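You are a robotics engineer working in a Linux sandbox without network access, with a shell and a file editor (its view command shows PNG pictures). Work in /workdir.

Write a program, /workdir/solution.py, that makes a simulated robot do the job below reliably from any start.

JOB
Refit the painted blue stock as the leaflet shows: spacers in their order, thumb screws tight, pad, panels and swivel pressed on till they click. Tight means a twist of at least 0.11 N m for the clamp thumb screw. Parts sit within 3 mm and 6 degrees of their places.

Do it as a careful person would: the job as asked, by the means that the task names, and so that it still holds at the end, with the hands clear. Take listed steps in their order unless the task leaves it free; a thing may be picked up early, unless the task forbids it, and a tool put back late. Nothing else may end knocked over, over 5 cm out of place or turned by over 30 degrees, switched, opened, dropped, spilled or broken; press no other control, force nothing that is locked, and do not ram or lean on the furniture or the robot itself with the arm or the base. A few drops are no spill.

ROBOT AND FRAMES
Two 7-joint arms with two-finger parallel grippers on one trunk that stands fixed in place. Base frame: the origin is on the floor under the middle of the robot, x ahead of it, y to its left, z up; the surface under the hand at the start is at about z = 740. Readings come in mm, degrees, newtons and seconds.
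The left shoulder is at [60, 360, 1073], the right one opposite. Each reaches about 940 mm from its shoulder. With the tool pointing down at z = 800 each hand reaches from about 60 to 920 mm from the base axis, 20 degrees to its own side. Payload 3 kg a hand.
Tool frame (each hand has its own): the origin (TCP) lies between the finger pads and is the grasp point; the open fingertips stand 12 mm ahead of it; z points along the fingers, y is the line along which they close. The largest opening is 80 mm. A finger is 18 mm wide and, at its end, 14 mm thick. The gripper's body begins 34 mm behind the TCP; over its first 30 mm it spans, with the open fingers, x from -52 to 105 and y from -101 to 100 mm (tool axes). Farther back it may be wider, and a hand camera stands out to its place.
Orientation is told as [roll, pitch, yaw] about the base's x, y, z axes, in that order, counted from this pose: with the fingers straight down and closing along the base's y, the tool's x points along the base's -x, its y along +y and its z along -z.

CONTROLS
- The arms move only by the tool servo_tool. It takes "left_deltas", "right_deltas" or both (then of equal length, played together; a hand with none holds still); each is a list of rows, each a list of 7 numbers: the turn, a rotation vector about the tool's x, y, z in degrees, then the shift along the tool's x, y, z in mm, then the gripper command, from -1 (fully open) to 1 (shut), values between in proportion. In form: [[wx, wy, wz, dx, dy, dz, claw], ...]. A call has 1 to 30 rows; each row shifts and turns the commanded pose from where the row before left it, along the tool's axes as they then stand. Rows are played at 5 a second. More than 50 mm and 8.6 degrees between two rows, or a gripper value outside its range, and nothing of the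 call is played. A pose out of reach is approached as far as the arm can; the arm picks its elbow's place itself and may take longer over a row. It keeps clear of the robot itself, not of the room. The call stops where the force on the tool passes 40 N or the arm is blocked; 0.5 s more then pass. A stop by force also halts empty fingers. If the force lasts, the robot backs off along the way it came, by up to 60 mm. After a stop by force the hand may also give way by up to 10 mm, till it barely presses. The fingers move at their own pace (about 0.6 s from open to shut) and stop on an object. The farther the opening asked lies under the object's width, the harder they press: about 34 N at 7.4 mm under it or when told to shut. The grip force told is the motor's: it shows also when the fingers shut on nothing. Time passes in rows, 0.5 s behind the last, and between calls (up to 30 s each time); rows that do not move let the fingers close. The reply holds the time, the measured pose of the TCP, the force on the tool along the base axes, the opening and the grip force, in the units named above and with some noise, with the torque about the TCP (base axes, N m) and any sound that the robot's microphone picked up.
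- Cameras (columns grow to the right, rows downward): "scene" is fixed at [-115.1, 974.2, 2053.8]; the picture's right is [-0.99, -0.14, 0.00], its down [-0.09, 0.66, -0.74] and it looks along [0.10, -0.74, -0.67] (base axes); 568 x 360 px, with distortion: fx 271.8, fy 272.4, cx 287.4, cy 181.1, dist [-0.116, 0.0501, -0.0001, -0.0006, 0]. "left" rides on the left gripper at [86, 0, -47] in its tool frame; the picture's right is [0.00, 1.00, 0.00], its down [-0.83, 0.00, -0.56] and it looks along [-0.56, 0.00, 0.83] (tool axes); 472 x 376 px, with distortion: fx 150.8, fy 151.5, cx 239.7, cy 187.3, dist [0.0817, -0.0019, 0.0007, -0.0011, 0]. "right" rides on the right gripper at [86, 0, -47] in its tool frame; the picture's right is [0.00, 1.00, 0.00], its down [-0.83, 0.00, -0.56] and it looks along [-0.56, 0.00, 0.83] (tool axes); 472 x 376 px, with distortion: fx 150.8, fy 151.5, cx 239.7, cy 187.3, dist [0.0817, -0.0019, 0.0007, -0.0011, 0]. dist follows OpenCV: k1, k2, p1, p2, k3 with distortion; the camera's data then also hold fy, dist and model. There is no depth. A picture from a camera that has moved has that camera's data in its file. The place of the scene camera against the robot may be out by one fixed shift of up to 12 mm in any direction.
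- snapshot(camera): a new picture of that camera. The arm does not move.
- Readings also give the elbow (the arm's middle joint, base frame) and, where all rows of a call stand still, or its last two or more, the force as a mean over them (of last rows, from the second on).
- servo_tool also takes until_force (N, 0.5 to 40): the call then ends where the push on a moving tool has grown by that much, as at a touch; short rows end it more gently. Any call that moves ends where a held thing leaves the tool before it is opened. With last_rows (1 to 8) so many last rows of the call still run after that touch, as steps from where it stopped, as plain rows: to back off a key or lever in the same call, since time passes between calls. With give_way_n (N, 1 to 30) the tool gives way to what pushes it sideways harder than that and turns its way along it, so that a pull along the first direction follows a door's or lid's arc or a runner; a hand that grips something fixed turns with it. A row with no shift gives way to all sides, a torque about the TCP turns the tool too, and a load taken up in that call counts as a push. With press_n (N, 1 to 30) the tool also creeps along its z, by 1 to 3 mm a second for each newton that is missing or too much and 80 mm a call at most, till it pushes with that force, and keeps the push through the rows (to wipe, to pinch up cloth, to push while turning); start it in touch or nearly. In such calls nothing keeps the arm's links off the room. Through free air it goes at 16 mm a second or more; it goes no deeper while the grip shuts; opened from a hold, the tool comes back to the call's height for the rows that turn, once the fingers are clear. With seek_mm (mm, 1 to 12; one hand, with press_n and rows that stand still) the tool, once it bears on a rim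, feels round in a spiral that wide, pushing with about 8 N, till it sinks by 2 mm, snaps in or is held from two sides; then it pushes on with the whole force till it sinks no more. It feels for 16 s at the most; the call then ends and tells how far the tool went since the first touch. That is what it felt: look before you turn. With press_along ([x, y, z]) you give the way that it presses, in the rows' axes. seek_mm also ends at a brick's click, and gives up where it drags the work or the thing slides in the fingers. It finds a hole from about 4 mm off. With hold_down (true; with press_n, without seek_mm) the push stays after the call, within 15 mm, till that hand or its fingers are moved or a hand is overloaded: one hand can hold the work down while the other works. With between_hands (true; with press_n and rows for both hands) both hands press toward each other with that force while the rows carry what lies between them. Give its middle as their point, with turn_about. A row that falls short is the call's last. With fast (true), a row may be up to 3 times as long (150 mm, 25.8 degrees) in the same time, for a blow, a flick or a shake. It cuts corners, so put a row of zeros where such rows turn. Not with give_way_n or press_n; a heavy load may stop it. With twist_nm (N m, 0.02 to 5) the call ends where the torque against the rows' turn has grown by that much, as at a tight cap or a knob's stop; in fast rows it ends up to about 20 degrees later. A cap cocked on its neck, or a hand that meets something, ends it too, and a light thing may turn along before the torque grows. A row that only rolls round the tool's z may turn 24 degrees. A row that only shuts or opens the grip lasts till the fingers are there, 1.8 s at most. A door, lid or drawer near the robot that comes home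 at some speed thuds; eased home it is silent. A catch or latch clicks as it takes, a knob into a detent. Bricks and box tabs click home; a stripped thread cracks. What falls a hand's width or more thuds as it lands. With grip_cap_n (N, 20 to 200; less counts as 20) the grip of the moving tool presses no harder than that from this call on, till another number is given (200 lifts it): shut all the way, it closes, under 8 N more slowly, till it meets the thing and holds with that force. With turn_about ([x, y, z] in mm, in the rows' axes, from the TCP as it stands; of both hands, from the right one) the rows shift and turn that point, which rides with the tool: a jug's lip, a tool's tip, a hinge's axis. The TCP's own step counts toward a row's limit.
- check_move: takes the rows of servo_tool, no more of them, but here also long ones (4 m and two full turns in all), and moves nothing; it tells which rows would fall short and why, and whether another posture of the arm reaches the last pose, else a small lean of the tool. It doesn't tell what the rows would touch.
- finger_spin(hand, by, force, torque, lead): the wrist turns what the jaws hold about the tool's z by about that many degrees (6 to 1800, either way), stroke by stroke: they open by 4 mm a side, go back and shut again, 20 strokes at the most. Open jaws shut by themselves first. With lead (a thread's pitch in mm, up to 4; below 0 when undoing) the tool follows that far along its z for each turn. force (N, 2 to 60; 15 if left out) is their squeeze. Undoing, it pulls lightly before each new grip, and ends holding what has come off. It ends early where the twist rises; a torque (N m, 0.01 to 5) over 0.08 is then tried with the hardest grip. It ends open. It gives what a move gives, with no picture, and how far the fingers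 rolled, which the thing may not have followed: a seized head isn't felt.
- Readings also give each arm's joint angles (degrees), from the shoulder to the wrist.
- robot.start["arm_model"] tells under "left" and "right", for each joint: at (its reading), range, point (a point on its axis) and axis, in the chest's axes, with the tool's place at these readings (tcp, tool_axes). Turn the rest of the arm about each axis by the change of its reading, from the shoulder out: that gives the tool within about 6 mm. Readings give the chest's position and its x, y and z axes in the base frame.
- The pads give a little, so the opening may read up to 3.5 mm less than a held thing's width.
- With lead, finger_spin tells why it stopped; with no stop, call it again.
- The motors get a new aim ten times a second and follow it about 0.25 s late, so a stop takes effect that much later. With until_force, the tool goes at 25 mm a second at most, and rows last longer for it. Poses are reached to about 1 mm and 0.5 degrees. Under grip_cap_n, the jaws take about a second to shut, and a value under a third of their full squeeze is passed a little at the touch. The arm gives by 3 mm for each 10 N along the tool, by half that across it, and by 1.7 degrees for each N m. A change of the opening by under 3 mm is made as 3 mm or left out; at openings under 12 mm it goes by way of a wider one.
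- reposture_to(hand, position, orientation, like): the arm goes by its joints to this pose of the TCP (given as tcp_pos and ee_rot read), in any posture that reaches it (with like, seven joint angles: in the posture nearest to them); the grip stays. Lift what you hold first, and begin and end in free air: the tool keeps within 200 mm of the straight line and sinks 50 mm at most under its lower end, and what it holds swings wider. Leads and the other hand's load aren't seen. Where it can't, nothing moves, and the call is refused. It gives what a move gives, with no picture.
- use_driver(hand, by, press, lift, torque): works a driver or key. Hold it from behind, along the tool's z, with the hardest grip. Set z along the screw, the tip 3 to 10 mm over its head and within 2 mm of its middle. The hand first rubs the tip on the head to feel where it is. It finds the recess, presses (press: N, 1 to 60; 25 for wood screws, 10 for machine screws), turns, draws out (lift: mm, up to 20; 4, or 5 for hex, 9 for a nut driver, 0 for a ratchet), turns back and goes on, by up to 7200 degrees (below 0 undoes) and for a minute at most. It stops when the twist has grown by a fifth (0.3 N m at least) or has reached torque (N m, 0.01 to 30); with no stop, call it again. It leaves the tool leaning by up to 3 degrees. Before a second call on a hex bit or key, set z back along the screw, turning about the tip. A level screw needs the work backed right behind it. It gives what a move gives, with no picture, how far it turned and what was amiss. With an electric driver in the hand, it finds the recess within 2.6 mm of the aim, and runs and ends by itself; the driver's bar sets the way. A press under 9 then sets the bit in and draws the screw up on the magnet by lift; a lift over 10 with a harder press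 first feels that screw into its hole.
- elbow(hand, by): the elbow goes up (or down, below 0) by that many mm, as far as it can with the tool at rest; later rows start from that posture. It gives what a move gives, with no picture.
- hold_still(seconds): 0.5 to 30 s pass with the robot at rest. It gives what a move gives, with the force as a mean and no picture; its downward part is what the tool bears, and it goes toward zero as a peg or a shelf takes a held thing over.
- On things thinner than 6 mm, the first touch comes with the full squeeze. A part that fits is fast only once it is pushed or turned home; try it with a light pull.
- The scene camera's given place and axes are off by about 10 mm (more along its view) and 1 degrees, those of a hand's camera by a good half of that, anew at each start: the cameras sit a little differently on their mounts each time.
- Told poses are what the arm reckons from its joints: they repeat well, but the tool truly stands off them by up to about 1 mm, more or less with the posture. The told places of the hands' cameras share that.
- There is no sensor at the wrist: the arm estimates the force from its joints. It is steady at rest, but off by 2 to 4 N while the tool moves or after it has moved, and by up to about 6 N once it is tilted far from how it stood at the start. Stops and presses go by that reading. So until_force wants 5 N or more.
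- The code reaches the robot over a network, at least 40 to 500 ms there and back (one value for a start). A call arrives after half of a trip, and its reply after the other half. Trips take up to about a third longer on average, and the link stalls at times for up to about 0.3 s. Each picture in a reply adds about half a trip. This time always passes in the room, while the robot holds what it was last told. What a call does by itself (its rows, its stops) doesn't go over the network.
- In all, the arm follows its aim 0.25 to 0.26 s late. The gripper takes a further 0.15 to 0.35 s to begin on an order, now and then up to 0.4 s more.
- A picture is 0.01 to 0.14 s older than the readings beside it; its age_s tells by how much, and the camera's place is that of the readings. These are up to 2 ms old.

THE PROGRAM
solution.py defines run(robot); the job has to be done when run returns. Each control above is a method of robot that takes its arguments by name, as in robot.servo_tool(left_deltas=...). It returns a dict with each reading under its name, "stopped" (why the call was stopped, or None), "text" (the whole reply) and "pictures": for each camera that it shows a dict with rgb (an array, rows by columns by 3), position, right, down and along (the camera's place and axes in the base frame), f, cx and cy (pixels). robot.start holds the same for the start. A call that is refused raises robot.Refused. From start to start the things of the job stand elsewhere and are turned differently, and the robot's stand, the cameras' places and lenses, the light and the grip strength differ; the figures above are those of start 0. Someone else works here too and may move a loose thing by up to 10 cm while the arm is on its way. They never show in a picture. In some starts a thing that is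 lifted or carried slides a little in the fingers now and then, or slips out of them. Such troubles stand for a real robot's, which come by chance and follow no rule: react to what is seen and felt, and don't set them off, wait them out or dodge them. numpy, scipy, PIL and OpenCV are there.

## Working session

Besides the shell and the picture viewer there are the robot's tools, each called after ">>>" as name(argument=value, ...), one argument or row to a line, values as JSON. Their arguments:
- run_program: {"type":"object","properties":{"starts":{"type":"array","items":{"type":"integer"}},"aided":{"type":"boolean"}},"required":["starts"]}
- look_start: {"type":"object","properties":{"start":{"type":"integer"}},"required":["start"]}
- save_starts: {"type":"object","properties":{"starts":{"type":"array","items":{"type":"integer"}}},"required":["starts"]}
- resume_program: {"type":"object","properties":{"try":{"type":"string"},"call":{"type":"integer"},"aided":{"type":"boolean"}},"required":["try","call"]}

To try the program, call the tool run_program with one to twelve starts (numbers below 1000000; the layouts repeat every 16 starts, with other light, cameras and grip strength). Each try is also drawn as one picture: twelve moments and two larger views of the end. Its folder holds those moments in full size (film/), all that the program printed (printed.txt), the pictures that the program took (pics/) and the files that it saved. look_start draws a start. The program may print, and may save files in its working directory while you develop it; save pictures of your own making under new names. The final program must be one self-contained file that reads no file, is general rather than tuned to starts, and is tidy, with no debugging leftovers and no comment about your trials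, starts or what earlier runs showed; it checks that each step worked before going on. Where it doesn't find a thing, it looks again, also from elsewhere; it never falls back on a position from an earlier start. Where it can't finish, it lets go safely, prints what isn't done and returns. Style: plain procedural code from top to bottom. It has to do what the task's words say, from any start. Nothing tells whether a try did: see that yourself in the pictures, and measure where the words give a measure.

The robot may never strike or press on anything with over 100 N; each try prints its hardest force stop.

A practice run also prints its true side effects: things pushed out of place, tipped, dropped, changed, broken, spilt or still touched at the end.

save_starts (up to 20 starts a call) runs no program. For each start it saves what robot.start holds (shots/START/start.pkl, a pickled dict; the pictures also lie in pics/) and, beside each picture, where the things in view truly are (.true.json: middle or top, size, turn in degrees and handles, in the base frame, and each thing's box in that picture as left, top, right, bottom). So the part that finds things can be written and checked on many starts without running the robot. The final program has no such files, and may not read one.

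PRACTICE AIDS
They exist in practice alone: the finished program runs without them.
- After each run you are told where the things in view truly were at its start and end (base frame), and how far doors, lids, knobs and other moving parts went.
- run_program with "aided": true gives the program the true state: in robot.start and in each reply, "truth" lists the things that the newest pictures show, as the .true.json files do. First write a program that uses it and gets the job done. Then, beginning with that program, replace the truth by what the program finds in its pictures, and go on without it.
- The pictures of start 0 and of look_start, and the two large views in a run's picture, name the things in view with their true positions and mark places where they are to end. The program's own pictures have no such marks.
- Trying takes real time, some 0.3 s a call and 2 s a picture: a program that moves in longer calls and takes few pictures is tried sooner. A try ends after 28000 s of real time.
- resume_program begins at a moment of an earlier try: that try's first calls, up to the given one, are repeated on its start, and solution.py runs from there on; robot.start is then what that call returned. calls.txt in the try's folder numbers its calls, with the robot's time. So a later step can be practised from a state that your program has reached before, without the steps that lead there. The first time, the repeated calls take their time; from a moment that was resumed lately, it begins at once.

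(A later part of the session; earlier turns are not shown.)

```bash
cd /workdir && cat src/f_plan.py src/g_look.py
```

```text
# ---------------------------------------------------------------- keeping clear

CELL = 2.0
LOOSE_TOP = 791.0
WRIST_RANGE = (-195.0, 100.0)
REACH, STEEPEST = 800.0, 54.0
BUTT_ZONE = box((-200, 125), (-268, -160), (BOARD,))
COMB_ZONE = box((-240, -40), (-150, 0), (BOARD,))


def enter(heights, piece):
    """Raises a height map to the top of a convex piece given in the bench frame."""
    hull = cv2.convexHull(((piece[:, :2] - CORNER) / CELL).astype(np.float32))
    layer = cv2.fillConvexPoly(np.zeros_like(heights), np.round(hull * 8).astype(np.int32), piece[:, 2].max(), shift=3)
    np.maximum(heights, layer, out=heights)


def height_map(*left_out):
    heights = np.full((EXTENT[::-1] / CELL).astype(int), TABLE, np.float32)
    fixed = [(dict(pieces=[WORK_BOARD, *FIXTURES, *NEIGHBOUR]), S["bench"]), (dict(pieces=LEAFLET), S["leaflet"])]
    for shape, pose in fixed + standing(*left_out):
        for piece in shape["pieces"]:
            enter(heights, on_bench(at(pose, piece)))
    return heights


def widened(heights, margin):
    size = 2 * round(margin / CELL) + 1
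    return cv2.dilate(heights, cv2.getStructuringElement(cv2.MORPH_ELLIPSE, (size, size)))


def margin_maps(*left_out):
    """Height maps from roomy to tight, each with the cost of needing it."""
    heights = height_map(*left_out)
    return [(widened(heights, 8), 0.0), (widened(heights, 4), 3.0), (heights, 10.0)]


def under(heights, pose, points):
    """The map's values under points that ride on a pose, and the points' own heights."""
    local = at(chain(inverse(S["bench"]), pose), points)
    cells = np.clip(np.round((local[:, :2] - CORNER) / CELL), 0, EXTENT / CELL - 1).astype(int)
    return heights[cells[:, 1], cells[:, 0]], local[:, 2]


def clearance(heights, pose, points):
    below, own = under(heights, pose, points)
    return (own - below).min()


def from_shoulder(hand, pose):
    return at(pose, vec(0, 0, -215)) - vec(60, 360 * SIDE[hand], 1073)


def wrist_angle(hand, pose, yaw):
    """Rough reading of the last joint for a pose whose yaw is counted without wrapping."""
    return SIDE[hand] * (yaw - heading(from_shoulder(hand, pose)))


def unwrapped_yaw(hand, pose, near=np.mean(WRIST_RANGE)):
    yaw = lean_and_yaw(pose[1])[1]
    return min((yaw - 360, yaw, yaw + 360), key=lambda y: abs(wrist_angle(hand, pose, y) - near))


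def strain(hand, pose):
    """Cost of a tool pose for the arm: infinite where it is likely out of reach."""
    lean = math.degrees(math.acos(np.clip(-pose[1][2, 2], -1, 1)))
    reach = np.linalg.norm(from_shoulder(hand, pose))
    if lean > STEEPEST or reach > REACH:
        return math.inf
    wrist = wrist_angle(hand, pose, unwrapped_yaw(hand, pose))
    spare = min(wrist - WRIST_RANGE[0], WRIST_RANGE[1] - wrist)
    return lean / 12 + max(0, reach - 760) / 10 + max(0, 60 - spare) / 15 if spare > 0 else math.inf


def awkwardness(maps, hand, pose, points):
    """Cost of a tool pose among the things on the bench: infinite where the hand does not fit."""
    cost = strain(hand, pose)
    if cost == math.inf or clearance(maps[-1][0], pose, points) < 0.7:
        return math.inf
    return cost + next(extra for heights, extra in maps if clearance(heights, pose, points) >= 0.7)


def route(hand, start, yaw, end):
    """Poses from start, whose unwrapped yaw is given, to end, with the wrist turning its free way."""
    turned = unwrapped_yaw(hand, end) - yaw
    leans = lean_and_yaw(start[1])[0], lean_and_yaw(end[1])[0]
    count = max(1, math.ceil(abs(turned) / 40))
    return [(start[0] + share * (end[0] - start[0]),
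             upright(yaw + share * turned, *(leans[0] + share * (leans[1] - leans[0]))[:2]))
            for share in np.arange(count + 1) / count]


def present_yaw(hand):
    return unwrapped_yaw(hand, S["command"][hand], S["reply"][hand + "_joint angles"][6])


def free_height(hand, poses, jaws):
    """Height of the TCP at which the hand and its load pass over everything along these poses."""
    heights = np.maximum(widened(height_map(), 14), LOOSE_TOP)
    points = hand_points(jaws, S["jaws"][hand])
    if hand in S["held"]:
        name, held = S["held"][hand][:2]
        points = np.vstack([points, at(held, PARTS[name]["hull"])])
    between = list(poses)
    for a, b in zip(poses, poses[1:]):
        count = math.ceil(np.linalg.norm(b[0] - a[0]) / 20) + 3
        between += [(a[0] + (b[0] - a[0]) * i / count, turn(angle_of(b[1] @ a[1].T) * i / count) @ a[1]) for i in range(count)]
    return max(pose[0][2] + 12 - clearance(heights, pose, points) for pose in between)


def raised(pose, height):
    return vec(*pose[0][:2], max(pose[0][2], height)), pose[1]


def reachable(hand, poses):
    """Asks the robot whether the arm can visit these poses in turn, coming from above."""
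    path, yaw = [S["command"][hand]], present_yaw(hand)
    for pose in poses:
        path += route(hand, raised(path[-1], 860), yaw, raised(pose, 860)) + [pose]
        yaw = unwrapped_yaw(hand, pose)
    rows = [r for a, b in zip(path, path[1:]) for r in rows_between(hand, a, b, 300.0, 60.0)]
    return S["robot"].check_move(**{hand + "_deltas": rows[:30]})["text"].startswith("every row")


def travel(hand, p, R, jaws=None):
    """Goes through the free air over the bench to a pose, or to the lowest safe place above it."""
    end = (np.asarray(p, float), R)
    jaws = S["jaws"][hand] if jaws is None else jaws
    pace = 25.0 if hand in S["held"] else 45.0
    across = route(hand, S["command"][hand], present_yaw(hand), end)
    height = free_height(hand, across, jaws)
    across, end = [raised(pose, height) for pose in across], raised(end, free_height(hand, [end], jaws))
    stopped = across[0][0][2] > tool(hand)[0][2] + 2 and move(hand, across[0][0], S["command"][hand][1], step=pace)
    stopped = stopped or move(hand, across[-1][0], R, jaws, pace, via=across[1:-1])
    if not stopped and np.linalg.norm(tool(hand)[0] - end[0]) > 2:
        stopped = move(hand, *end, step=pace)
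    if stopped:
        check_grip(hand)
        raise Trouble("the %s arm was stopped on its way" % hand)
    if np.linalg.norm(tool(hand)[0] - end[0]) > 4 or np.linalg.norm(angle_of(R.T @ tool(hand)[1])) > 3:
        raise Trouble("the %s arm does not reach" % hand)


def lower(hand, p, R, jaws=None):
    """Travels to above a pose and sinks to it, ready to stop at a touch."""
    travel(hand, p, R, jaws)
    if settle(hand, p, R, guard=9, step=5):
        raise Trouble("the %s hand met something on its way down" % hand)


def park(hand):
    if abs(tool(hand)[0][1] - 500 * SIDE[hand]) > 5 or tool(hand)[0][2] < 980:
        travel(hand, vec(450, 500 * SIDE[hand], 1000), upright())


# ---------------------------------------------------------------- choosing grips

def twins(name, pose):
    """The poses in which a symmetric part looks the same."""
    return [pose] + [(pose[0], pose[1] @ spin) for spin in PARTS[name]["spins"]]


def grasps(name):
    """Ways to hold a part: the tool's pose in the part's axes, the hand's points, a cost, and whether it suits the seat."""
    shape = PARTS[name]
    if "grasps" not in shape:
        shape["grasps"] = []
        cants = (0, -7, 7, -14, 14) if shape["kind"] == "panel" else (0,)
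        for across, centre, width, cost in shape["grips"]:
            jaws = min(width + (19 if shape["kind"] in ("plate", "cheek") else 14), 80)
            points = hand_points(jaws, width)
            for side, angle, cant, back in itertools.product((1, -1), np.arange(-180, 180, 7.5), cants, (-2, 0, 2, 4)):
                y = side * across
                z = turn(-angle * y) @ -Z
                R = np.c_[np.cross(y, z), y, z] @ turn(cant * X)
                pose = (centre - back * R[:, 2], R)
                shallow = back + width / 2 * math.sin(math.radians(abs(cant)))
                if shallow <= 4 and (shape["kind"] == "screw" or abs(angle) <= 45) and \
                        at(inverse(pose), shape["points"])[:, 2].min() > -31:
                    shape["grasps"].append(dict(
                        pose=pose, width=width, jaws=jaws, points=points, cant=cant,
                        cost=cost + abs(back) + abs(cant) / 2 + (0 if shape["kind"] == "screw" else abs(angle) / 6),
                        final=shape["angles"][0] <= angle <= shape["angles"][1] and abs(cant) < 10))
    return shape["grasps"]


def ranked(maps, hand, pose, choices, extra=lambda grasp: 0.0):
    """The grasps that can be taken on a part in this pose, as (cost, grasp), the cheapest first."""
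    costs = []
    for grasp in choices:
        tool_pose = chain(pose, grasp["pose"])
        if abs(tool_pose[1][2, 1]) < 0.5 and tool_pose[1][2, 2] < -0.5:
            cost = grasp["cost"] + awkwardness(maps, hand, tool_pose, grasp["points"])
            costs.append((cost + extra(grasp) if cost < math.inf else cost, grasp))
    return sorted((entry for entry in costs if entry[0] < math.inf), key=lambda entry: entry[0])


def deliveries(maps, hand, name, grip_pose, points):
    """For a part held thus, the tool poses that put it into its seat, as (cost, pose), the cheapest first."""
    costs = []
    for p, R in twins(name, seat(name)):
        tool_pose = chain((p, R), grip_pose)
        letting_go = tool_pose[0] + S["stock"][1] @ PARTS[name]["clear"], tool_pose[1]
        costs.append((awkwardness(maps, hand, letting_go, points), tool_pose))
    return sorted((entry for entry in costs if entry[0] < math.inf), key=lambda entry: entry[0])


def final_grasps(maps, hand, name):
    """The grasps with which a part can be put into its seat, each with the best tool pose there."""
    found = [(grasp, deliveries(maps, hand, name, grasp["pose"], grasp["points"])) for grasp in grasps(name) if grasp["final"]]
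    return [dict(grasp, cost=grasp["cost"] + ways[0][0], delivery=ways[0][1]) for grasp, ways in found if ways]


def direct_grasp(hand, name, *ignored):
    maps, pose = margin_maps(name, *ignored), S["poses"][name]
    for cost, grasp in ranked(maps, hand, pose, final_grasps(maps, hand, name))[:12]:
        if reachable(hand, [chain(pose, grasp["pose"]), grasp["delivery"]]):
            return grasp
    return None


def free_floor(heights, name):
    """For each cell, how far it is from anything but bare board outside the zones where the hands have yet to work."""
    taken = heights.copy()
    for zone in zones_to_keep(name):
        enter(taken, zone + Z)
    return cv2.distanceTransform((taken == BOARD).astype(np.uint8), cv2.DIST_L2, 3) * CELL


def zones_to_keep(name):
    butt = [BUTT_ZONE] if "recoil pad" not in S["done"] else []
    return butt + ([COMB_ZONE] if name != "cheek rest" and SCREWS[1] not in S["done"] else [])


def relocation(hand, name, away=0.0, *ignored):
    """A grasp and a free place on the board from which the part can be taken straight to its seat."""
    shape, pose = PARTS[name], S["poses"][name]
    maps = margin_maps(name, *ignored)
    first = [dict(grasp, cost=cost) for cost, grasp in ranked(maps, hand, pose, grasps(name))[:60]]
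    second, floor = final_grasps(maps, hand, name), free_floor(maps[-1][0], name)
    rest = shape.get("rest", np.eye(3))
    height = BOARD - (shape["points"] @ rest.T)[:, 2].min()
    places = []
    for x, y, yaw in itertools.product(range(-180, 100, 20), range(-480, 350, 25), range(0, 360, 45)):
        place = bench(vec(x, y, height), turn(yaw * Z) @ rest)
        distance = np.linalg.norm(place[0] - pose[0])
        if distance >= away and under(floor, place, shape["hull"])[0].min() > 8:
            places.append(((distance + np.linalg.norm(place[0] - seat(name)[0])) / 80, place))
    plans = []
    for cost, place in sorted(places, key=lambda entry: entry[0])[:300 if first else 0]:
        onward = ranked(maps, hand, place, second)
        for there, grasp in ranked(maps, hand, place, first)[:1] if onward else ():
            plans.append((cost + there + onward[0][0], grasp, place))
        if len(plans) >= 40:
            break
    for _, grasp, place in sorted(plans, key=lambda plan: plan[0])[:12]:
        if reachable(hand, [chain(pose, grasp["pose"]), chain(place, grasp["pose"])]):
            return grasp, place
    return None


# ---------------------------------------------------------------- looking

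STOCK_SIGHTS = ((0, 0, 0, 210), (60, 0, 0, 210), (0, 0, -25, 200), (0, -25, 0, 170), (-60, 0, 15, 190),
                (-120, 0, 0, 210), (-180, 0, -45, 210))
STATIONS = {"left": ((-130, 80, 15), (20, 130, 0), (20, 330, 0), (-130, 310, 15)),
            "right": ((-130, -140, 15), (20, -300, 0), (-130, -400, 15))}
CLOSE_PLACES = ((-15, 55, 125), (-70, 0, 125), (-15, -55, 125))
BIG_FIRST = ("cheek rest", "recoil pad", *SPACERS, "carbon panel", "rubber panel", *SCREWS, "swivel")


def camera_pose(hand, place, R):
    """Tool pose with the camera at this place, or as much higher as is safe."""
    pose = (place - R @ CAMERA, R)
    return raised(pose, free_height(hand, [pose], 80))


def look(hand, pose):
    """A list with the picture from this tool pose; it is empty where the arm does not reach."""
    if strain(hand, pose) == math.inf or not reachable(hand, [pose]):
        return []
    travel(hand, *pose, 80)
    shift(hand, 0.0, rest=1)
    return [snap(hand)]


def close_views(hand, centre):
    """Pictures of a point from three sides, with the hand turned the way that lets it come nearest."""
    def cost(poses):
        return sum(min(strain(hand, pose), 60) + (pose[0][2] - centre[2]) / 4 for pose in poses)

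    choices = [[camera_pose(hand, centre + turn(yaw * Z) @ place, upright(yaw, 0, pitch)) for place in CLOSE_PLACES]
               for yaw, pitch in ((0, 0), (0, -12), (50, 0), (-50, 0), (95, 0), (-95, 0))]
    poses = min(choices, key=cost)
    nearest_first = sorted((poses, poses[::-1]), key=lambda order: np.linalg.norm(order[0][0] - tool(hand)[0]))[0]
    views = [view for pose in nearest_first for view in look(hand, pose)]
    if len(views) < 2:
        raise Trouble("the %s hand cannot get a close look" % hand)
    return views


def place_bench(stock):
    S["stock"] = stock
    S["bench"] = stock[0] * vec(1, 1, 0), turn(heading(stock[1][:, 0]) * Z)
    S["leaflet"], S["leaflet score"] = bench(vec(125, -50, 0)), 0.3


def find_stock():
    start = S["robot"].start["pictures"]
    views = [view_of(start[hand], hand, tool=tool(hand), jaws=opening(hand)) for hand in HANDS if hand in start]
    for hand, y in (("left", 150), ("right", -150), ("left", 350), ("right", -350), (None, None)):
        pose, score = spot_stock(views)
        if score > 0.5:
            return place_bench(pose)
        if hand:
            move(other(hand), vec(450, -500 * SIDE[hand], 1100), upright())
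            move(hand, vec(520, y, 1100), upright(), rest=1)
            views = [snap(hand)]
    raise Trouble("the stock is nowhere to be seen")


def calibrate(hand):
    """Finds how the hand's camera sits on its mount, and the stock with it, from all round the stock."""
    park(other(hand))
    for attempt in range(3):
        target = at(S["stock"], vec(0, -52 + (40 - 15 * attempt) * SIDE[hand], 19))
        turns = [(upright(SIDE[hand] * yaw, SIDE[hand] * roll, pitch), far) for yaw, roll, pitch, far in STOCK_SIGHTS]
        views = [view for R, far in turns for view in look(hand, camera_pose(hand, target - far * R @ SIGHT, R))]
        S["mount"][hand], S["white"][hand] = np.zeros(6), board_colour(views)
        rough = spot_stock(views[:1])[0] or S["stock"]
        pose, support = fit(STOCK, rough, views, [covered(view) for view in views], vec(5, 5, 2, 0.5, 0.5, 2),
                            (10, 8, 6, 4, 2.5, 1.5, 1.5, 1.5), mount_play=5)
        if support > 0.6:
            return place_bench(pose)
    raise Trouble("the %s camera could not be checked against the stock" % hand)


def loose():
    return [name for name in BIG_FIRST if name in S["poses"] and name not in S["done"]]


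def forget_missing(views, names):
    """Forgets the places of parts that these pictures show to be gone. Returns whether there were any."""
    gone = []
    for name in names:
        pose = S["poses"][name]
        near = [view for view in views if np.linalg.norm(eye(view)[0] - pose[0]) < 1.5 * (eye(view)[0] - pose[0])[2]]
        share = agreement(PARTS[name], pose, near, masks_for(name, pose, near)) if near else None
        if share is not None and share < 0.08:
            gone.append(name)
    for name in gone:
        del S["poses"][name]
    return bool(gone)


def survey():
    """Looks over the whole bench for the leaflet and for the parts that are not where they were."""
    views = []
    for hand in sorted(HANDS, key=lambda hand: abs(tool(hand)[0][1])):
        park(other(hand))
        for x, y, pitch in STATIONS[hand]:
            views += look(hand, camera_pose(hand, bench(vec(x, y, 985))[0], upright(0, 0, pitch)))
    leaflet, score = spot_leaflet(views)
    if score > S["leaflet score"]:
        S["leaflet"], S["leaflet score"] = leaflet, score
    forget_missing(views, [name for name in loose() if name != "swivel"])
    for name in BIG_FIRST:
        if name not in S["poses"]:
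            pose, score = recognise(name, views)
            if score > GOOD / 2:
                S["poses"][name] = pose


def refit_stock(views):
    """Updates the stock's pose; the parts on it ride along."""
    masks = [covered(view, standing()[1:]) for view in views]
    pose, support = fit(STOCK, S["stock"], views, masks, vec(3, 3, 1, 0.3, 0.3, 2), (7, 5, 3, 2, 1.5, 1.5))
    if support < 0.5:
        raise Trouble("the stock is not where it was")
    for name, part in S["poses"].items():
        if on_stock(name, part):
            S["poses"][name] = chain(pose, chain(inverse(S["stock"]), part))
    S["stock"] = pose


def look_at_seat(hand, name):
    views = close_views(hand, at(S["stock"], vec(0, np.clip(PARTS[name]["seat"][1], -150, 60), 25)))
    refit_stock(views)
    if forget_missing(views, [name for name in loose() if PARTS[name]["kind"] not in ("swivel", "plate")]):
        raise Trouble("a part has been moved")
    return views


def measure(name, views):
    """Refines a part's pose from close pictures. Returns whether it was there."""
    known = S["poses"][name]
    guesses = [known]
    if not on_stock(name, known) and PARTS[name]["kind"] in ("screw", "panel", "cheek"):
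        level = turn((heading(known[1][:, 0]) if PARTS[name]["kind"] != "screw" else 0) * Z)
        guesses += [(known[0], level @ tilt) for tilt in resting_turns(name)[1]]
    pose, score = best_fit(name, guesses, views)
    if score < GOOD:
        del S["poses"][name]
        return False
    if PARTS[name]["kind"] == "screw" and abs(pose[1][2, 2]) < 0.9:
        across = unit(np.cross(Z, pose[1][:, 2]))
        pose = pose[0], np.c_[np.cross(across, pose[1][:, 2]), across, pose[1][:, 2]]
    S["poses"][name] = pose
    return True


def locate(hand, name):
    """Measures a part from close by, following it where it lies a little way off."""
    for _ in range(3):
        expected = S["poses"][name][0]
        try:
            views = close_views(hand, expected)
        except Trouble:
            del S["poses"][name]
            raise
        if not measure(name, views):
            pose, score = recognise(name, views)
            if score < GOOD / 2:
                break
            S["poses"][name] = pose
        elif np.linalg.norm(S["poses"][name][0] - expected) < 25:
            return
    S["poses"].pop(name, None)
    raise Trouble("the %s is not where it was" % name)


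def look_in_hand(hand):
    """Refines the pose of the held part between the fingers, where it may have slid."""
    check_grip(hand)
    name, held = S["held"][hand][:2]
    if PARTS[name]["kind"] == "plate":
        return
    view = snap(hand)
    view.update(told=chain(inverse(view["tool"]), view["told"]), tool=(np.zeros(3), np.eye(3)))
    roll = 5 if PARTS[name]["kind"] == "panel" else 0.7
    fits = [fit(PARTS[name], (held[0] + slide * Z, held[1]), [view], [covered(view)], vec(0.6, 0.5, 2.5, roll, 2.5, 1),
                (4, 2.5, 1.5, 1.5)) for slide in (0, 3.5, 7)]
    pose, support = max(fits, key=lambda result: result[1] - 0.01 * np.linalg.norm(result[0][0] - held[0]))
    if support > 0.35:
        S["held"][hand][1] = pose
```

```bash
cd /workdir && cat src/h_handle.py src/i_seat.py src/j_run.py
```

```text
# ---------------------------------------------------------------- handling parts

def hand_for(name):
    """The hand that reaches both the part and its seat the more easily."""
    if PARTS[name]["kind"] == "plate":
        return "right"
    places = [(S["poses"][name][0] + 20 * Z, DOWN), (seat(name)[0] + 20 * Z, DOWN)]
    return min(HANDS, key=lambda hand: max(np.linalg.norm(from_shoulder(hand, place)) for place in places)
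               - 60 * (hand == ("right" if name == "cheek rest" else "left")))


def pick(hand, name, grasp):
    p, R = chain(S["poses"][name], grasp["pose"])
    travel(hand, p, R, grasp["jaws"])
    if name != "swivel" and forget_missing([snap(hand)], [name]):
        raise Trouble("the %s has been moved" % name)
    if settle(hand, p, R, guard=9, step=5):
        raise Trouble("the fingers met something beside the %s" % name)
    width = grip(hand, 0)
    if abs(width - grasp["width"]) > 3.5:
        grip(hand, grasp["jaws"])
        raise Trouble("the %s was not gripped well" % name)
    S["held"][hand] = [name, inverse(grasp["pose"]), width, S["poses"].pop(name)]
    if shift(hand, 12 * Z, step=4):
        check_grip(hand)
        raise Trouble("the %s did not come up" % name)


def holding_pose(hand, pose):
    """Where the tool has to be for the held part to be in this pose."""
    return chain(pose, inverse(S["held"][hand][1]))


def let_go(hand, spread=12.0):
    name, held, width = S["held"].pop(hand)[:3]
    S["poses"][name] = chain(tool(hand), held)
    S["jaws"][hand] = width + spread
    shift(hand, 0.0, rest=4)
    shift(hand, 25 * Z, step=8)


def touch_down(hand, pose):
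    """Brings the held part down until it bears on what it is to lie on in this pose."""
    travel(hand, *holding_pose(hand, pose))
    look_in_hand(hand)
    p, R = holding_pose(hand, pose)
    if settle(hand, p + 8 * Z, R, guard=9, step=5):
        check_grip(hand)
        raise Trouble("something is in the way of the %s" % S["held"][hand][0])
    feel(hand, -14 * Z)
    check_grip(hand)


def set_aside(name, away=0.0):
    """Lays a part where it is out of the way and from where it can go straight to its seat."""
    hand = hand_for(name)
    park(other(hand))
    locate(hand, name)
    plan = relocation(hand, name, away)
    if plan is None:
        raise Trouble("there is no way to move the %s" % name)
    carry(hand, name, *plan)


def carry(hand, name, grasp, place):
    pick(hand, name, grasp)
    touch_down(hand, place)
    let_go(hand)


def clear_zone(zone, name):
    low, high = zone.min(0)[:2], zone.max(0)[:2]
    for stray in loose()[::-1]:
        pose = S["poses"][stray]
        points = on_bench(at(pose, PARTS[stray]["hull"]))[:, :2]
        if stray != name and not on_stock(stray, pose) and ((points > low) & (points < high)).all(1).any():
            set_aside(stray)


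def fetch(hand, name):
    """Takes up a part in a grip that suits its seat; where there is none, it is first laid down otherwise."""
    for _ in range(4):
        locate(hand, name)
        grasp = direct_grasp(hand, name)
        if grasp:
            return pick(hand, name, grasp)
        plan = relocation(hand, name)
        if plan:
            carry(hand, name, *plan)
            continue
        near = sorted(loose(), key=lambda stray: np.linalg.norm(S["poses"][stray][0] - S["poses"][name][0]))[1:4]
        blocking = [stray for stray in near if "home" not in PARTS[stray]
                    and (direct_grasp(hand, name, stray) or relocation(hand, name, 0.0, stray))]
        if not blocking:
            break
        set_aside(blocking[0], 120.0)
        park(other(hand))
    raise Trouble("the %s cannot be gripped for its seat" % name)


def withdraw():
    """After a mishap: lays back what is still held and takes the hands up."""
    for hand in HANDS:
        take_pose_as_aim(hand)
        if hand in S["held"] and abs(opening(hand) - S["held"][hand][2]) > 3:
            name, held, _, origin = S["held"].pop(hand)
            p, R = chain(tool(hand), held)
            S["poses"][name] = origin if np.linalg.norm((p - origin[0])[:2]) < 30 else (vec(p[0], p[1], origin[0][2]), R)
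        if hand in S["held"]:
            try:
                touch_down(hand, S["held"][hand][3])
            except Trouble:
                feel(hand, -70 * Z, step=3)
            let_go(hand)
        shift(hand, max(0.0, 865 - tool(hand)[0][2]) * Z, step=10)


# ---------------------------------------------------------------- seating parts

RISE = 13.6
FINGER_EDGE = vec(-9, 0, 12.5)
HOPS = sorted((1.5 * vec(a + b / 2, b * 0.866) for a in range(-3, 4) for b in range(-3, 4)), key=np.linalg.norm)[:19]


def on_the_stock(x, y, z):
    return chain(S["stock"], (vec(x, y, z), np.eye(3)))


def hop(hand, mouth, way, depth):
    """Tries the held part at offsets round the tool pose at its holes' mouths, until it slips in."""
    first = S["stock"][1] @ (Y if abs(way @ S["stock"][1][:, 0]) > 0.7 else X)
    for a, b in HOPS:
        start = mouth[0] + a * first + b * np.cross(way, first) - 3.5 * way
        if settle(hand, start, mouth[1], guard=9, step=5):
            break
        feel(hand, (3.5 + depth) * way)
        check_grip(hand)
        if (tool(hand)[0] - mouth[0]) @ way > 3.2:
            return
        move(hand, start, step=3)
    raise Trouble("the %s did not find its holes" % S["held"][hand][0])


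def level(hand, pose):
    """Stands the held part on the board under this pose, which sets it level and shows its height in the fingers."""
    stand = pose[0] - RISE * Z, pose[1]
    touch_down(hand, stand)
    press(hand, -Z, 12)
    now = chain(tool(hand), S["held"][hand][1])
    levelled = turn(heading(now[1][:, 0]) * Z)
    p = tool(hand)[0] + levelled @ now[1].T @ (now[0] - tool(hand)[0])
    S["held"][hand][1] = chain(inverse(tool(hand)), (vec(p[0], p[1], stand[0][2]), levelled))
    move(hand, tool(hand)[0], step=2)


def slide_in(hand, mouth, way, depth):
    """Slides the held part level onto its rods or into its holes, as far as the fingers allow, and lets go."""
    level(hand, (mouth[0] - 6 * way, mouth[1]))
    hop(hand, holding_pose(hand, mouth), way, 8)
    feel(hand, depth * way, 7, 2.5)
    shift(hand, -1.5 * way)
    let_go(hand, 5.0)


def bring_spacer(hand, name):
    fetch(hand, name)
    slide_in(hand, on_the_stock(ROD_MIDDLE, ROD_TIPS - 4, 0), S["stock"][1][:, 1], 22)


def bring_cheek_rest(hand, name):
    fetch(hand, name)
    slide_in(hand, on_the_stock(COMB - 63.3, PARTS[name]["seat"][1], 0), S["stock"][1][:, 0], 35)


def bring_pad(hand, name):
    """The rods stand out less than a finger is thick, so both hands carry the pad onto them by its ends."""
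    mouth = on_the_stock(ROD_MIDDLE, ROD_TIPS - 13, 0)
    way = mouth[1][:, 1]
    for _ in range(3):
        offset = chain(inverse((mouth[0] - 8 * way - RISE * Z, mouth[1])), S["poses"][name])
        if np.linalg.norm(offset[0]) < 4 and np.linalg.norm(angle_of(offset[1])) < 3:
            return pinch_on(name, mouth)
        fetch(hand, name)
        level(hand, (mouth[0] - 8 * way, mouth[1]))
        let_go(hand, 8.0)
        locate(hand, name)
    raise Trouble("the pad does not stand before the rods")


def pinch_on(name, mouth):
    across, way, _ = mouth[1].T
    pad = vec(*S["poses"][name][0][:2], mouth[0][2] - RISE), mouth[1]
    turns = {"left": mouth[1] @ upright(0, 0, -12), "right": mouth[1] @ turn(25 * X) @ upright(0, 0, 4)}
    ends = {"left": at(pad, vec(-67.5, -2, -2)) - turns["left"] @ FINGER_EDGE,
            "right": at(pad, vec(67.5, -2, 0)) - turns["right"] @ vec(9, 0, 7)}
    for hand in HANDS[::-1]:
        lower(hand, ends[hand] - 4 * SIDE[hand] * across, turns[hand], 0)
    for _ in range(5):
        misses = [ends[hand] - tool(hand)[0] for hand in HANDS]
        shift_both(*(2.8 * SIDE[hand] * across + 1.2 * (miss - across * (miss @ across))
                     for hand, miss in zip(HANDS, misses)), 1.0)
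    pinched = {hand: tool(hand)[0] for hand in HANDS}
    centre = pad[0] + across * ((pinched["right"] - ends["right"]) @ across - 0.3)

    def carry_to(p):
        for attempt in range(4):
            misses = np.array([pinched[hand] + p - centre - tool(hand)[0] for hand in HANDS])
            misses += np.outer((misses @ across).mean() - misses @ across, across)
            if attempt and np.abs(misses).max() < 0.45:
                break
            shift_both(*misses)

    def advance():
        resting = (force("left") + force("right")) @ way
        for _ in range(8):
            shift_both(2.5 * way, 2.5 * way, 1.0)
            if (force("left") + force("right")) @ way < resting - 10:
                break
        return np.mean([tool(hand)[0] - pinched[hand] for hand in HANDS], axis=0) + centre

    for a, b in HOPS[:7]:
        carry_to(mouth[0] - 4 * way + a * across + b * Z)
        reached = advance()
        entered = (reached - mouth[0]) @ way > 6
        if entered:
            break
        shift_both(-6 * way, -6 * way)
    else:
        reached = pad[0]
        carry_to(reached)
    shift_both(-16 * across - 2 * way, 16 * across - 2 * way, 2.0)
    S["poses"][name] = reached, mouth[1]
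    for hand in HANDS:
        take_pose_as_aim(hand)
        shift(hand, 70 * Z - 10 * SIDE[hand] * across, step=15)
    if not entered:
        raise Trouble("the pad did not find the rods")


def drop_in(hand, name):
    """Puts a screw, a panel or the swivel into its holes in the top of the stock."""
    fetch(hand, name)
    maps, depth = margin_maps(name), 14.0 if PARTS[name]["kind"] == "screw" else 8.0
    for _ in range(2):
        grip_pose, points = inverse(S["held"][hand][1]), hand_points(opening(hand), opening(hand) + 12)
        ways = [pose for _, pose in deliveries(maps, hand, name, grip_pose, points) if reachable(hand, [pose])][:1]
        if not ways:
            raise Trouble("the %s sits too askew in the fingers" % name)
        goal = chain(ways[0], S["held"][hand][1])
        travel(hand, *ways[0])
        shift(hand, 0.0, rest=1)
        look_in_hand(hand)
        if np.linalg.norm(angle_of(holding_pose(hand, goal)[1] @ ways[0][1].T)) < 4:
            break
    p, R = holding_pose(hand, goal)
    hop(hand, (p + depth * Z, R), -Z, 10)
    if name == "swivel":
        click_home(hand, name, -Z, (12, 18, 24, 30))
        move(hand, tool(hand)[0], step=2)
    let_go(hand)


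def click_home(hand, name, way, forces):
    for newtons in forces:
        if S["clicks"]:
            break
        press(hand, way, newtons)
    if S["clicks"]:
        S["fast"].add(name)


def easy_turn(hand, p):
    """An upright tool rotation at this place that leaves the wrist in the middle of its range."""
    return upright(heading(from_shoulder(hand, (p, DOWN))) + SIDE[hand] * np.mean(WRIST_RANGE))


def reach_behind(hand, point, way):
    """Sets the edge of the shut fingers a little behind a point that is to be pushed along way."""
    R = turn(10 * np.cross(way, Z)) @ upright(heading(way))
    lower(hand, point - 8 * way - R @ FINGER_EDGE, R, 0)


def back_out(hand, way):
    move(hand, tool(hand)[0] - 10 * way, step=4)
    shift(hand, 50 * Z, step=15)


def push_plate(hand, name):
    way = S["stock"][1][:, 1]
    gap = (seat(name)[0] - S["poses"][name][0]) @ way
    if name == "recoil pad":
        top = at(S["stock"], vec(-6, 17.5, 31.5))
        lower("left", top + 5 * Z, upright(), 0)
        feel("left", -10 * Z)
        press("left", -Z, 25, hold_down=True)
    reach_behind(hand, seat(name)[0] - (gap + PARTS[name]["thickness"] / 2 + 3) * way, way)
    feel(hand, (gap + 20) * way, 8, 2.5)
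    if name == "recoil pad":
        click_home(hand, name, way, (16, 24, 30))
    back_out(hand, way)
    if name == "recoil pad":
        take_pose_as_aim("left")
        shift("left", 50 * Z, step=15)
        park("left")


def push_cheek_rest(hand, name):
    way = S["stock"][1][:, 0]
    gap = (seat(name)[0] - S["poses"][name][0]) @ way
    reach_behind(hand, seat(name)[0] - (gap + 17) * way - Z, way)
    feel(hand, (gap + 20) * way, 9, 2.5)
    back_out(hand, way)


def press_on_top(hand, name):
    top = at(seat(name), vec(0, 0, PARTS[name]["points"][:, 2].max() + 12.5))
    lower(hand, top + 11 * Z, easy_turn(hand, top), 0)
    feel(hand, -16 * Z, 6)
    click_home(hand, name, -Z, (14, 22, 30))
    move(hand, top + 20 * Z, step=5)


def tighten(hand, name):
    p = seat(name)[0] + 8.5 * Z
    R = easy_turn(hand, p)
    lower(hand, p, R, 42)
    for _ in range(7):
        stopped = call("finger_spin", hand=hand, by=720, lead=1.0, force=15, torque=0.2)["stopped"]
        take_pose_as_aim(hand)
        if stopped:
            break
        settle(hand, p, R)
    if stopped and "torque" in stopped:
        S["fast"].add(name)
    shift(hand, 30 * Z, step=10)


# ---------------------------------------------------------------- the job

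ORDER = (*SPACERS, "recoil pad", "cheek rest", *SCREWS, "rubber panel", "carbon panel", "swivel")


def bring(hand, name):
    kind = PARTS[name]["kind"]
    if name == "recoil pad":
        bring_pad(hand, name)
    else:
        {"plate": bring_spacer, "cheek": bring_cheek_rest}.get(kind, drop_in)(hand, name)


def drive_home(hand, name):
    kind = PARTS[name]["kind"]
    if name not in S["fast"]:
        {"plate": push_plate, "cheek": push_cheek_rest, "screw": tighten}.get(kind, press_on_top)(hand, name)


def is_home(hand, name):
    """Looks whether a part sits in its seat; those that click or tighten must have done so."""
    views = look_at_seat(hand, name)
    S["poses"][name] = seat(name)
    if not measure(name, views):
        raise Trouble("the %s is not in its seat" % name)
    miss = np.linalg.norm(S["poses"][name][0] - seat(name)[0])
    return miss < 2.5 and (name in S["fast"] or name in (*SPACERS, "cheek rest"))


def refit(name):
    """Tries to bring one part home. Returns whether it is."""
    S["clicks"] = 0
    if name not in S["poses"]:
        survey()
    if name not in S["poses"]:
        raise Trouble("the %s is nowhere to be seen" % name)
    if not on_stock(name, S["poses"][name]):
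        if PARTS[name]["kind"] in ("plate", "cheek"):
            clear_zone(COMB_ZONE if name == "cheek rest" else BUTT_ZONE, name)
        hand = hand_for(name)
        park(other(hand))
        look_at_seat(hand, name)
        bring(hand, name)
    else:
        hand = hand_for(name)
        park(other(hand))
        look_at_seat(hand, name)
    drive_home(hand, name)
    return is_home(hand, name)


def prepare():
    find_stock()
    for hand in HANDS[::-1]:
        calibrate(hand)
    for name, shape in PARTS.items():
        if "home" in shape:
            S["poses"][name] = bench(vec(*shape["home"]), turn(90 * Z * (name == "swivel")))
    survey()


def run(robot):
    S.update(robot=robot, reply=robot.start, clicks=0, command={}, aim={}, jaws={}, held={}, poses={}, done=set(), fast=set(),
             mount={hand: np.zeros(6) for hand in HANDS}, white={hand: vec(136, 125, 110) for hand in HANDS})
    for hand in HANDS:
        S["jaws"][hand] = 80
        take_pose_as_aim(hand)
    prepare()
    for name in ORDER:
        for _ in range(6):
            try:
                if refit(name):
                    S["done"].add(name)
                    break
            except Trouble as trouble:
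                print("trying again:", trouble)
                withdraw()
                if "slipped" not in str(trouble):
                    survey()
        else:
            break
    for hand in HANDS:
        park(hand)
    left = [name for name in ORDER if name not in S["done"]]
    print("not done: " + ", ".join(left) if left else "done")
```

```bash
cd /workdir && cat dev/trace.py; cat ed.py; cat lg.sh; cat dev/base.py; ls runs | tail -12; ls runs/036_start3 runs/036_start3/film
```

```text
import pickle, time, traceback
np.set_printoptions(suppress=True, precision=1, linewidth=220)
DBG = dict(n=0, truth=[], t0=time.time(), calls=0)
LOG = open('log.txt', 'a')
def log(*a):
    print('%4d %5.0f' % (DBG['calls'], S['reply']['time_s']), *a, file=LOG); LOG.flush()
KEY = {'white spacer': 'white butt', 'grey spacer': 'grey butt', 'orange spacer': 'orange butt', 'recoil pad': 'recoil', 'cheek rest': 'cheek', SCREWS[0]: 'screw', SCREWS[1]: 'screw', 'carbon panel': 'carbon', 'rubber panel': 'rubber', 'swivel': 'swivel'}
def true_of(key, near):
    T = [t for t in DBG['truth'] if key in t['name']]
    return min(T, key=lambda t: np.linalg.norm(t['centre'] - near)) if T else None
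def versus(name, pose):
    P = PARTS[name]['points']; c = at(pose, (P.min(0) + P.max(0)) / 2); t = true_of(KEY[name], c)
    s = 'at %s yaw %.1f tilt %.1f' % (on_bench(pose[0]), heading(pose[1][:, 0]), np.degrees(np.arccos(np.clip(pose[1][2, 2], -1, 1))))
    return s + (' | err %s true yaw %s tilt %s' % (c - t['centre'], t['yaw'], t['tilt']) if t else '')
class Counting:
    def __init__(s, r): s.r = r; s.start = r.start; s.Refused = r.Refused
    def __getattr__(s, n):
        def f(**k):
            DBG['calls'] += 1; r = getattr(s.r, n)(**k)
            if r.get('truth') is not None and n == 'snapshot':
                t = r['truth']; DBG['truth'] = t['things'] if isinstance(t, dict) else t
            if n not in ('snapshot', 'check_move'):
                for l in r['text'].split('\n'):
                    if l.startswith(('heard', 'fingers rolled')): log('     ', l)
                if r['stopped'] and 'changed by' not in r['stopped']: log('      STOP', r['stopped'][:150])
            elif n == 'check_move' and not r['text'].startswith('every'): log('      unreachable', r['text'][r['text'].find('fall short') + 10:][:110].replace('\n', ' '))
            return r
        return f
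def wrapf(fn, after=None, before=None):
    orig = globals()[fn]
    def f(*a, **k):
        if before: before(*a, **k)
        r = orig(*a, **k)
        if after: after(r, *a, **k)
        return r
    globals()[fn] = f
def state(): return {k: v for k, v in S.items() if k != 'robot'}
def snap_after(v, hand):
    DBG['n'] += 1; v['id'] = DBG['n']
def bf(r, name, guesses, views):
    near = np.linalg.norm(eye(views[0])[0] - r[0][0]) < 200 and len(views) <= 3
    if near or r[1] > 0.1: log('   fit' if near else '   far', name, 'score %.2f' % r[1], versus(name, r[0]), 'pics', [v.get('id') for v in views][:1])
    if near: pickle.dump(dict(name=name, guesses=guesses, views=[slim(v) for v in views], S=state(), result=r, truth=DBG['truth']), open('fit%03d.pkl' % views[0]['id'], 'wb'))
def slim(v): return dict(v, maps={}, rgb=np.round(v['rgb']).astype(np.uint8))
def stock_after(r, *a):
    t = true_of('butt stock', S['stock'][0])
    log('   stock', on_bench(S['stock'][0]), 'yaw %.1f' % heading(S['stock'][1][:, 0]), ('err %s yaw %s' % (S['stock'][0] - t['centre'], t['yaw'] + 90)) if t else '')
def inhand_before(hand): DBG['h0'] = S['held'][hand][1]
def inhand_after(r, hand):
    name, held = S['held'][hand][:2]
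    if PARTS[name]['kind'] == 'plate': return
    log('   inhand', name, 'shift', held[0] - DBG['h0'][0], 'turn', angle_of(held[1] @ DBG['h0'][1].T), 'w', opening(hand), versus(name, chain(tool(hand), held)), 'pic', DBG['n'])
    pickle.dump(dict(name=name, views=[slim(DBG['view'])], before=DBG['h0'], S=state(), result=held, truth=DBG['truth']), open('hand%03d.pkl' % DBG['n'], 'wb'))
def gdesc(g, pose): 
    R = chain(pose, g['pose'])[1]
    return 'cost %.1f lean %s yaw %.0f at %s cant %s' % (g['cost'], lean_and_yaw(R)[0][:2], lean_and_yaw(R)[1], g['pose'][0], g['cant'])
wrapf('snap', lambda v, h: (snap_after(v, h), DBG.update(view=v)))
wrapf('best_fit', bf)
wrapf('refit_stock', stock_after)
wrapf('calibrate', lambda r, h: (log('calibrated', h, S['mount'][h], S['white'][h]), stock_after(r)))
wrapf('look_in_hand', inhand_after, inhand_before)
wrapf('spot_leaflet', lambda r, v: (log('   leaflet', on_bench(r[0][0]), '%.1f score %.2f' % (heading(r[0][1][:, 0]), r[1])), pickle.dump(dict(views=[slim(x) for x in v], S=state()), open('survey%03d.pkl' % DBG['n'], 'wb'))))
wrapf('pick', lambda r, h, n, g: log('   picked w', opening(h)), lambda h, n, g: log('  pick', h, n, gdesc(g, S['poses'][n])))
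wrapf('carry', None, lambda h, n, g, p: log('  carry', n, 'to', on_bench(p[0]), 'yaw %.0f' % heading(p[1][:, 1])))
wrapf('feel', lambda r, h, by, *a, **k: log('     feel', h, by, 'went %.1f' % r, 'at', on_bench(tool(h)[0]), 'F', force(h), 'stop' if S['reply']['stopped'] else ''))
wrapf('press', lambda r, h, w, n, **k: log('     press', h, n, 'at', on_bench(tool(h)[0]), 'F', force(h)))
wrapf('shift_both', lambda r, l, rr, *a: log('     both', l, rr, 'L', on_bench(tool('left')[0]), force('left'), 'R', on_bench(tool('right')[0]), force('right')))
wrapf('forget_missing', lambda r, v, n: r and log('   MISSING', [x for x in n if x not in S['poses']]))
def checkpoint(name):
    log('PART', name, 'real %.0f' % (time.time() - DBG['t0']))
    pickle.dump(state(), open('state%04d.pkl' % DBG['calls'], 'wb'))
wrapf('refit', lambda r, n: log('  home' if r else '  NOT HOME', n), checkpoint)
wrapf('withdraw', None, lambda: log('TROUBLE', traceback.format_exc().strip().split('\n')[-1], [f.name for f in traceback.extract_tb(__import__('sys').exc_info()[2])][1:]))
wrapf('survey', None, lambda: log('  survey'))
_run = run
RESUME = None
def run(robot):
    global prepare, ORDER
    if RESUME:
        st = pickle.load(open(RESUME, 'rb'))
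        def prepare():
            S.update(st)
        ORDER = [n for n in ORDER if n not in st['done']]
        if 'left_tcp_pos' not in robot.start: robot.start.update(st['reply'])
    _run(Counting(robot))
    log('END real %.0f' % (time.time() - DBG['t0']))
import sys
def sub(f, a, b, n=1):
    f = f if '/' in f else [x for x in __import__('glob').glob('/workdir/src/%s_*.py' % f)][0]
    s = open(f).read()
    assert s.count(a) >= 1, ('missing', f, a)
    assert n == 0 or s.count(a) == n, ('count', s.count(a), f, a)
    open(f, 'w').write(s.replace(a, b))
def fn(f, name, text):
    import re
    f = [x for x in __import__('glob').glob('/workdir/src/%s_*.py' % f)][0]
    s = open(f).read()
    m = re.search(r'^def %s\(.*?(?=^\S|\Z)' % name, s, re.S | re.M)
    m2 = re.search(r'^def %s\(.*?\n(?=\n\n\S|\Z)' % name, s, re.S | re.M)
    assert m2, name
    end = m2.end()
    if not text: end = min(len(s), end + 2)
    open(f, 'w').write(s[:m2.start()] + (text.strip('\n') + '\n' if text else '') + s[end:])
#!/bin/sh
d=$(ls -d /workdir/runs/*start$1/ | tail -1); cut -c1-${2:-200} ${d}log.txt
import pickle, glob, sys, time
from PIL import Image, ImageDraw
for f in sorted(glob.glob('/workdir/src/[a-j]_*.py')):
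    exec(compile(open(f).read(), f, 'exec'))
np.set_printoptions(suppress=True, precision=2, linewidth=200)
RUNS = {int(d.split('start')[-1]): d for d in sorted(glob.glob('/workdir/runs/03[34]_start*'))}
def lv(f):
    p = pickle.load(open(f, 'rb'))
    return view_of(p, p['hand'], tool=p['tool'], jaws=p['w'], truth=p['truth'], raw=p['rgb'], name=f.split('/')[-1][:-4])
def lvs(s, pat): return [lv(f) for f in sorted(glob.glob(RUNS[s] + '/' + pat + '.pkl'))]
def tr(v, name):
    t = v['truth'] or []
    if isinstance(t, dict): t = t['things']
    return [x for x in t if name in x['name']]
def fresh():
    S['mount'] = {c: np.zeros(6) for c in ('left', 'right', 'scene')}; S['white'] = {c: vec(136, 125, 110) for c in ('left', 'right', 'scene')}
fresh()
def overlay(v, things, scale=3, crop=None, mask=None, g=0.7):
    im = Image.fromarray((255 * (v['raw'] / 255.) ** g).astype(np.uint8)); im = im.resize((im.width * scale, im.height * scale), Image.BICUBIC)
    d = ImageDraw.Draw(im); m = covered(v) if mask is None else mask; alluv = []
    for shape, pose in things:
        p, uv, n = contour(v, shape, pose, m)
        alluv += list(uv)
        for (u, w) in (uv + 0.5) * scale - 0.5: d.rectangle([u - .5, w - .5, u + .5, w + .5], fill=(255, 255, 0))
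    if crop:
        c = ((np.min(alluv, 0) + np.max(alluv, 0)) / 2 if alluv else vec(236, 188)) * scale
        im = im.crop((int(c[0] - crop[0] / 2), int(c[1] - crop[1] / 2), int(c[0] + crop[0] / 2), int(c[1] + crop[1] / 2)))
    return im
def sheet(ims, cols, out='/workdir/v/a.png', labels=None):
    w, h = max(i.width for i in ims), max(i.height for i in ims)
    W = Image.new('RGB', (w * cols, h * ((len(ims) + cols - 1) // cols)))
    for i, im in enumerate(ims):
        W.paste(im, (i % cols * w, i // cols * h))
        if labels: ImageDraw.Draw(W).text((i % cols * w + 3, i // cols * h + 3), str(labels[i]), fill=(0, 255, 0))
    W.save(out)
def flat(vs, o, u, w, a0, a1, b0, b1, res=0.25, grid=10, g=0.6, mode='median'):
    o, u, w = map(np.array, (o, u, w))
    a, b = np.meshgrid(np.arange(a0, a1, res), np.arange(b0, b1, res)); P = o + a[..., None] * u + b[..., None] * w
    ims = []
    for v in vs:
        uv = project(v, P).astype(np.float32)
        im = cv2.remap(v['raw'], uv, None, cv2.INTER_CUBIC).astype(float); im[sample(covered(v), uv, 1) > 0] = np.nan; ims.append(im)
    return ims
def gridim(im, a0, a1, b0, b1, res, grid=10, g=0.6):
    im = Image.fromarray((255 * (np.nan_to_num(im).clip(0, 255) / 255.) ** g).astype(np.uint8)); d = ImageDraw.Draw(im)
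    A = range(-(-a0 // grid) * grid, a1 + 1, grid)
    for b in range(-(-b0 // grid) * grid, b1 + 1, grid):
        d.text((0, (b - b0) / res - 5), str(b), fill=(255, 255, 0))
        for a in A:
            x, y = (a - a0) / res, (b - b0) / res; d.line([x - 1, y, x + 1, y], fill=(255, 0, 0)); d.line([x, y - 1, x, y + 1], fill=(255, 0, 0))
    for a in A: d.text(((a - a0) / res - 8, 0), str(a), fill=(255, 255, 0))
    return im

CAL = pickle.load(open('/workdir/dev/cal2.pkl', 'rb'))[1]
def setup(s):
    fresh()
    for h in HANDS: S['mount'][h] = CAL[s, h][0]
    S['stock'] = CAL[s, 'left'][1]
    S['bench'] = (S['stock'][0] * vec(1, 1, 0), turn(heading(S['stock'][1][:, 0]) * Z))
    for h in HANDS: S['white'][h] = board_colour(lvs(s, 'over_%s*' % h))
    S['poses'] = {n: bench(p['home'], turn(90 * Z) if n == 'swivel' else np.eye(3)) for n, p in PARTS.items() if 'home' in p}

def rundir(s): return sorted(glob.glob('/workdir/runs/*_start%s' % s))[-1]
def load(f):
    d = pickle.load(open(f, 'rb')); S.update(d['S'])
    for v in d['views']: v['raw'] = v['rgb']; v['rgb'] = v['rgb'].astype(np.float32)
    return d
def fingers_on(im, v, scale):
    m = cv2.resize(covered(v), None, fx=scale, fy=scale, interpolation=cv2.INTER_NEAREST); e = m - cv2.erode(m, np.ones((3, 3), np.uint8))
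    a = np.array(im); a[e > 0] = (255, 0, 0); return Image.fromarray(a)
034_start11
034_start12
034_start13
034_start14
034_start15
034_start3
034_start9
035_start5
036_start0
036_start1
036_start3
036_start5
runs/036_start3:
calls.txt
film
film.png
fit025.pkl
log.txt
pics
printed.txt
solution.py
state0088.pkl
state0171.pkl
state0215.pkl
state0259.pkl
state0303.pkl
state0348.pkl
survey021.pkl
survey035.pkl
survey045.pkl
survey055.pkl
survey065.pkl
survey075.pkl
survey085.pkl

runs/036_start3/film:
00_0s.png
01_22s.png
02_42s.png
03_72s.png
04_107s.png
05_127s.png
06_158s.png
07_185s.png
08_240s.png
09_295s.png
10_349s.png
11_411s.png
```

```bash
cd /workdir && sed -n 125,146p runs/036_start3/calls.txt | cut -c1-400; cat runs/036_start3/printed.txt | head
```

```text
125 141.6 s servo_tool
126 142.4 s servo_tool
127 144.9 s servo_tool
128 146.2 s servo_tool
129 147.5 s servo_tool
130 148.8 s servo_tool
131 149.7 s servo_tool
132 151.9 s servo_tool
133 154.4 s servo_tool
134 155.3 s servo_tool
135 157.0 s servo_tool
136 158.5 s servo_tool
137 161.6 s servo_tool
138 162.5 s servo_tool
139 163.7 s servo_tool
140 165.3 s servo_tool
141 167.0 s servo_tool
142 167.2 s check_move
143 170.3 s servo_tool
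144 171.2 s servo_tool
145 172.3 s servo_tool
146 172.5 s snapshot
trying again: the right hand met something on its way down
trying again: the stock is not where it was
trying again: the stock is not where it was
trying again: the stock is not where it was
trying again: the stock is not where it was
trying again: the stock is not where it was
not done: white spacer, grey spacer, orange spacer, recoil pad, cheek rest, first thumb screw, second thumb screw, rubber panel, carbon panel, swivel
```

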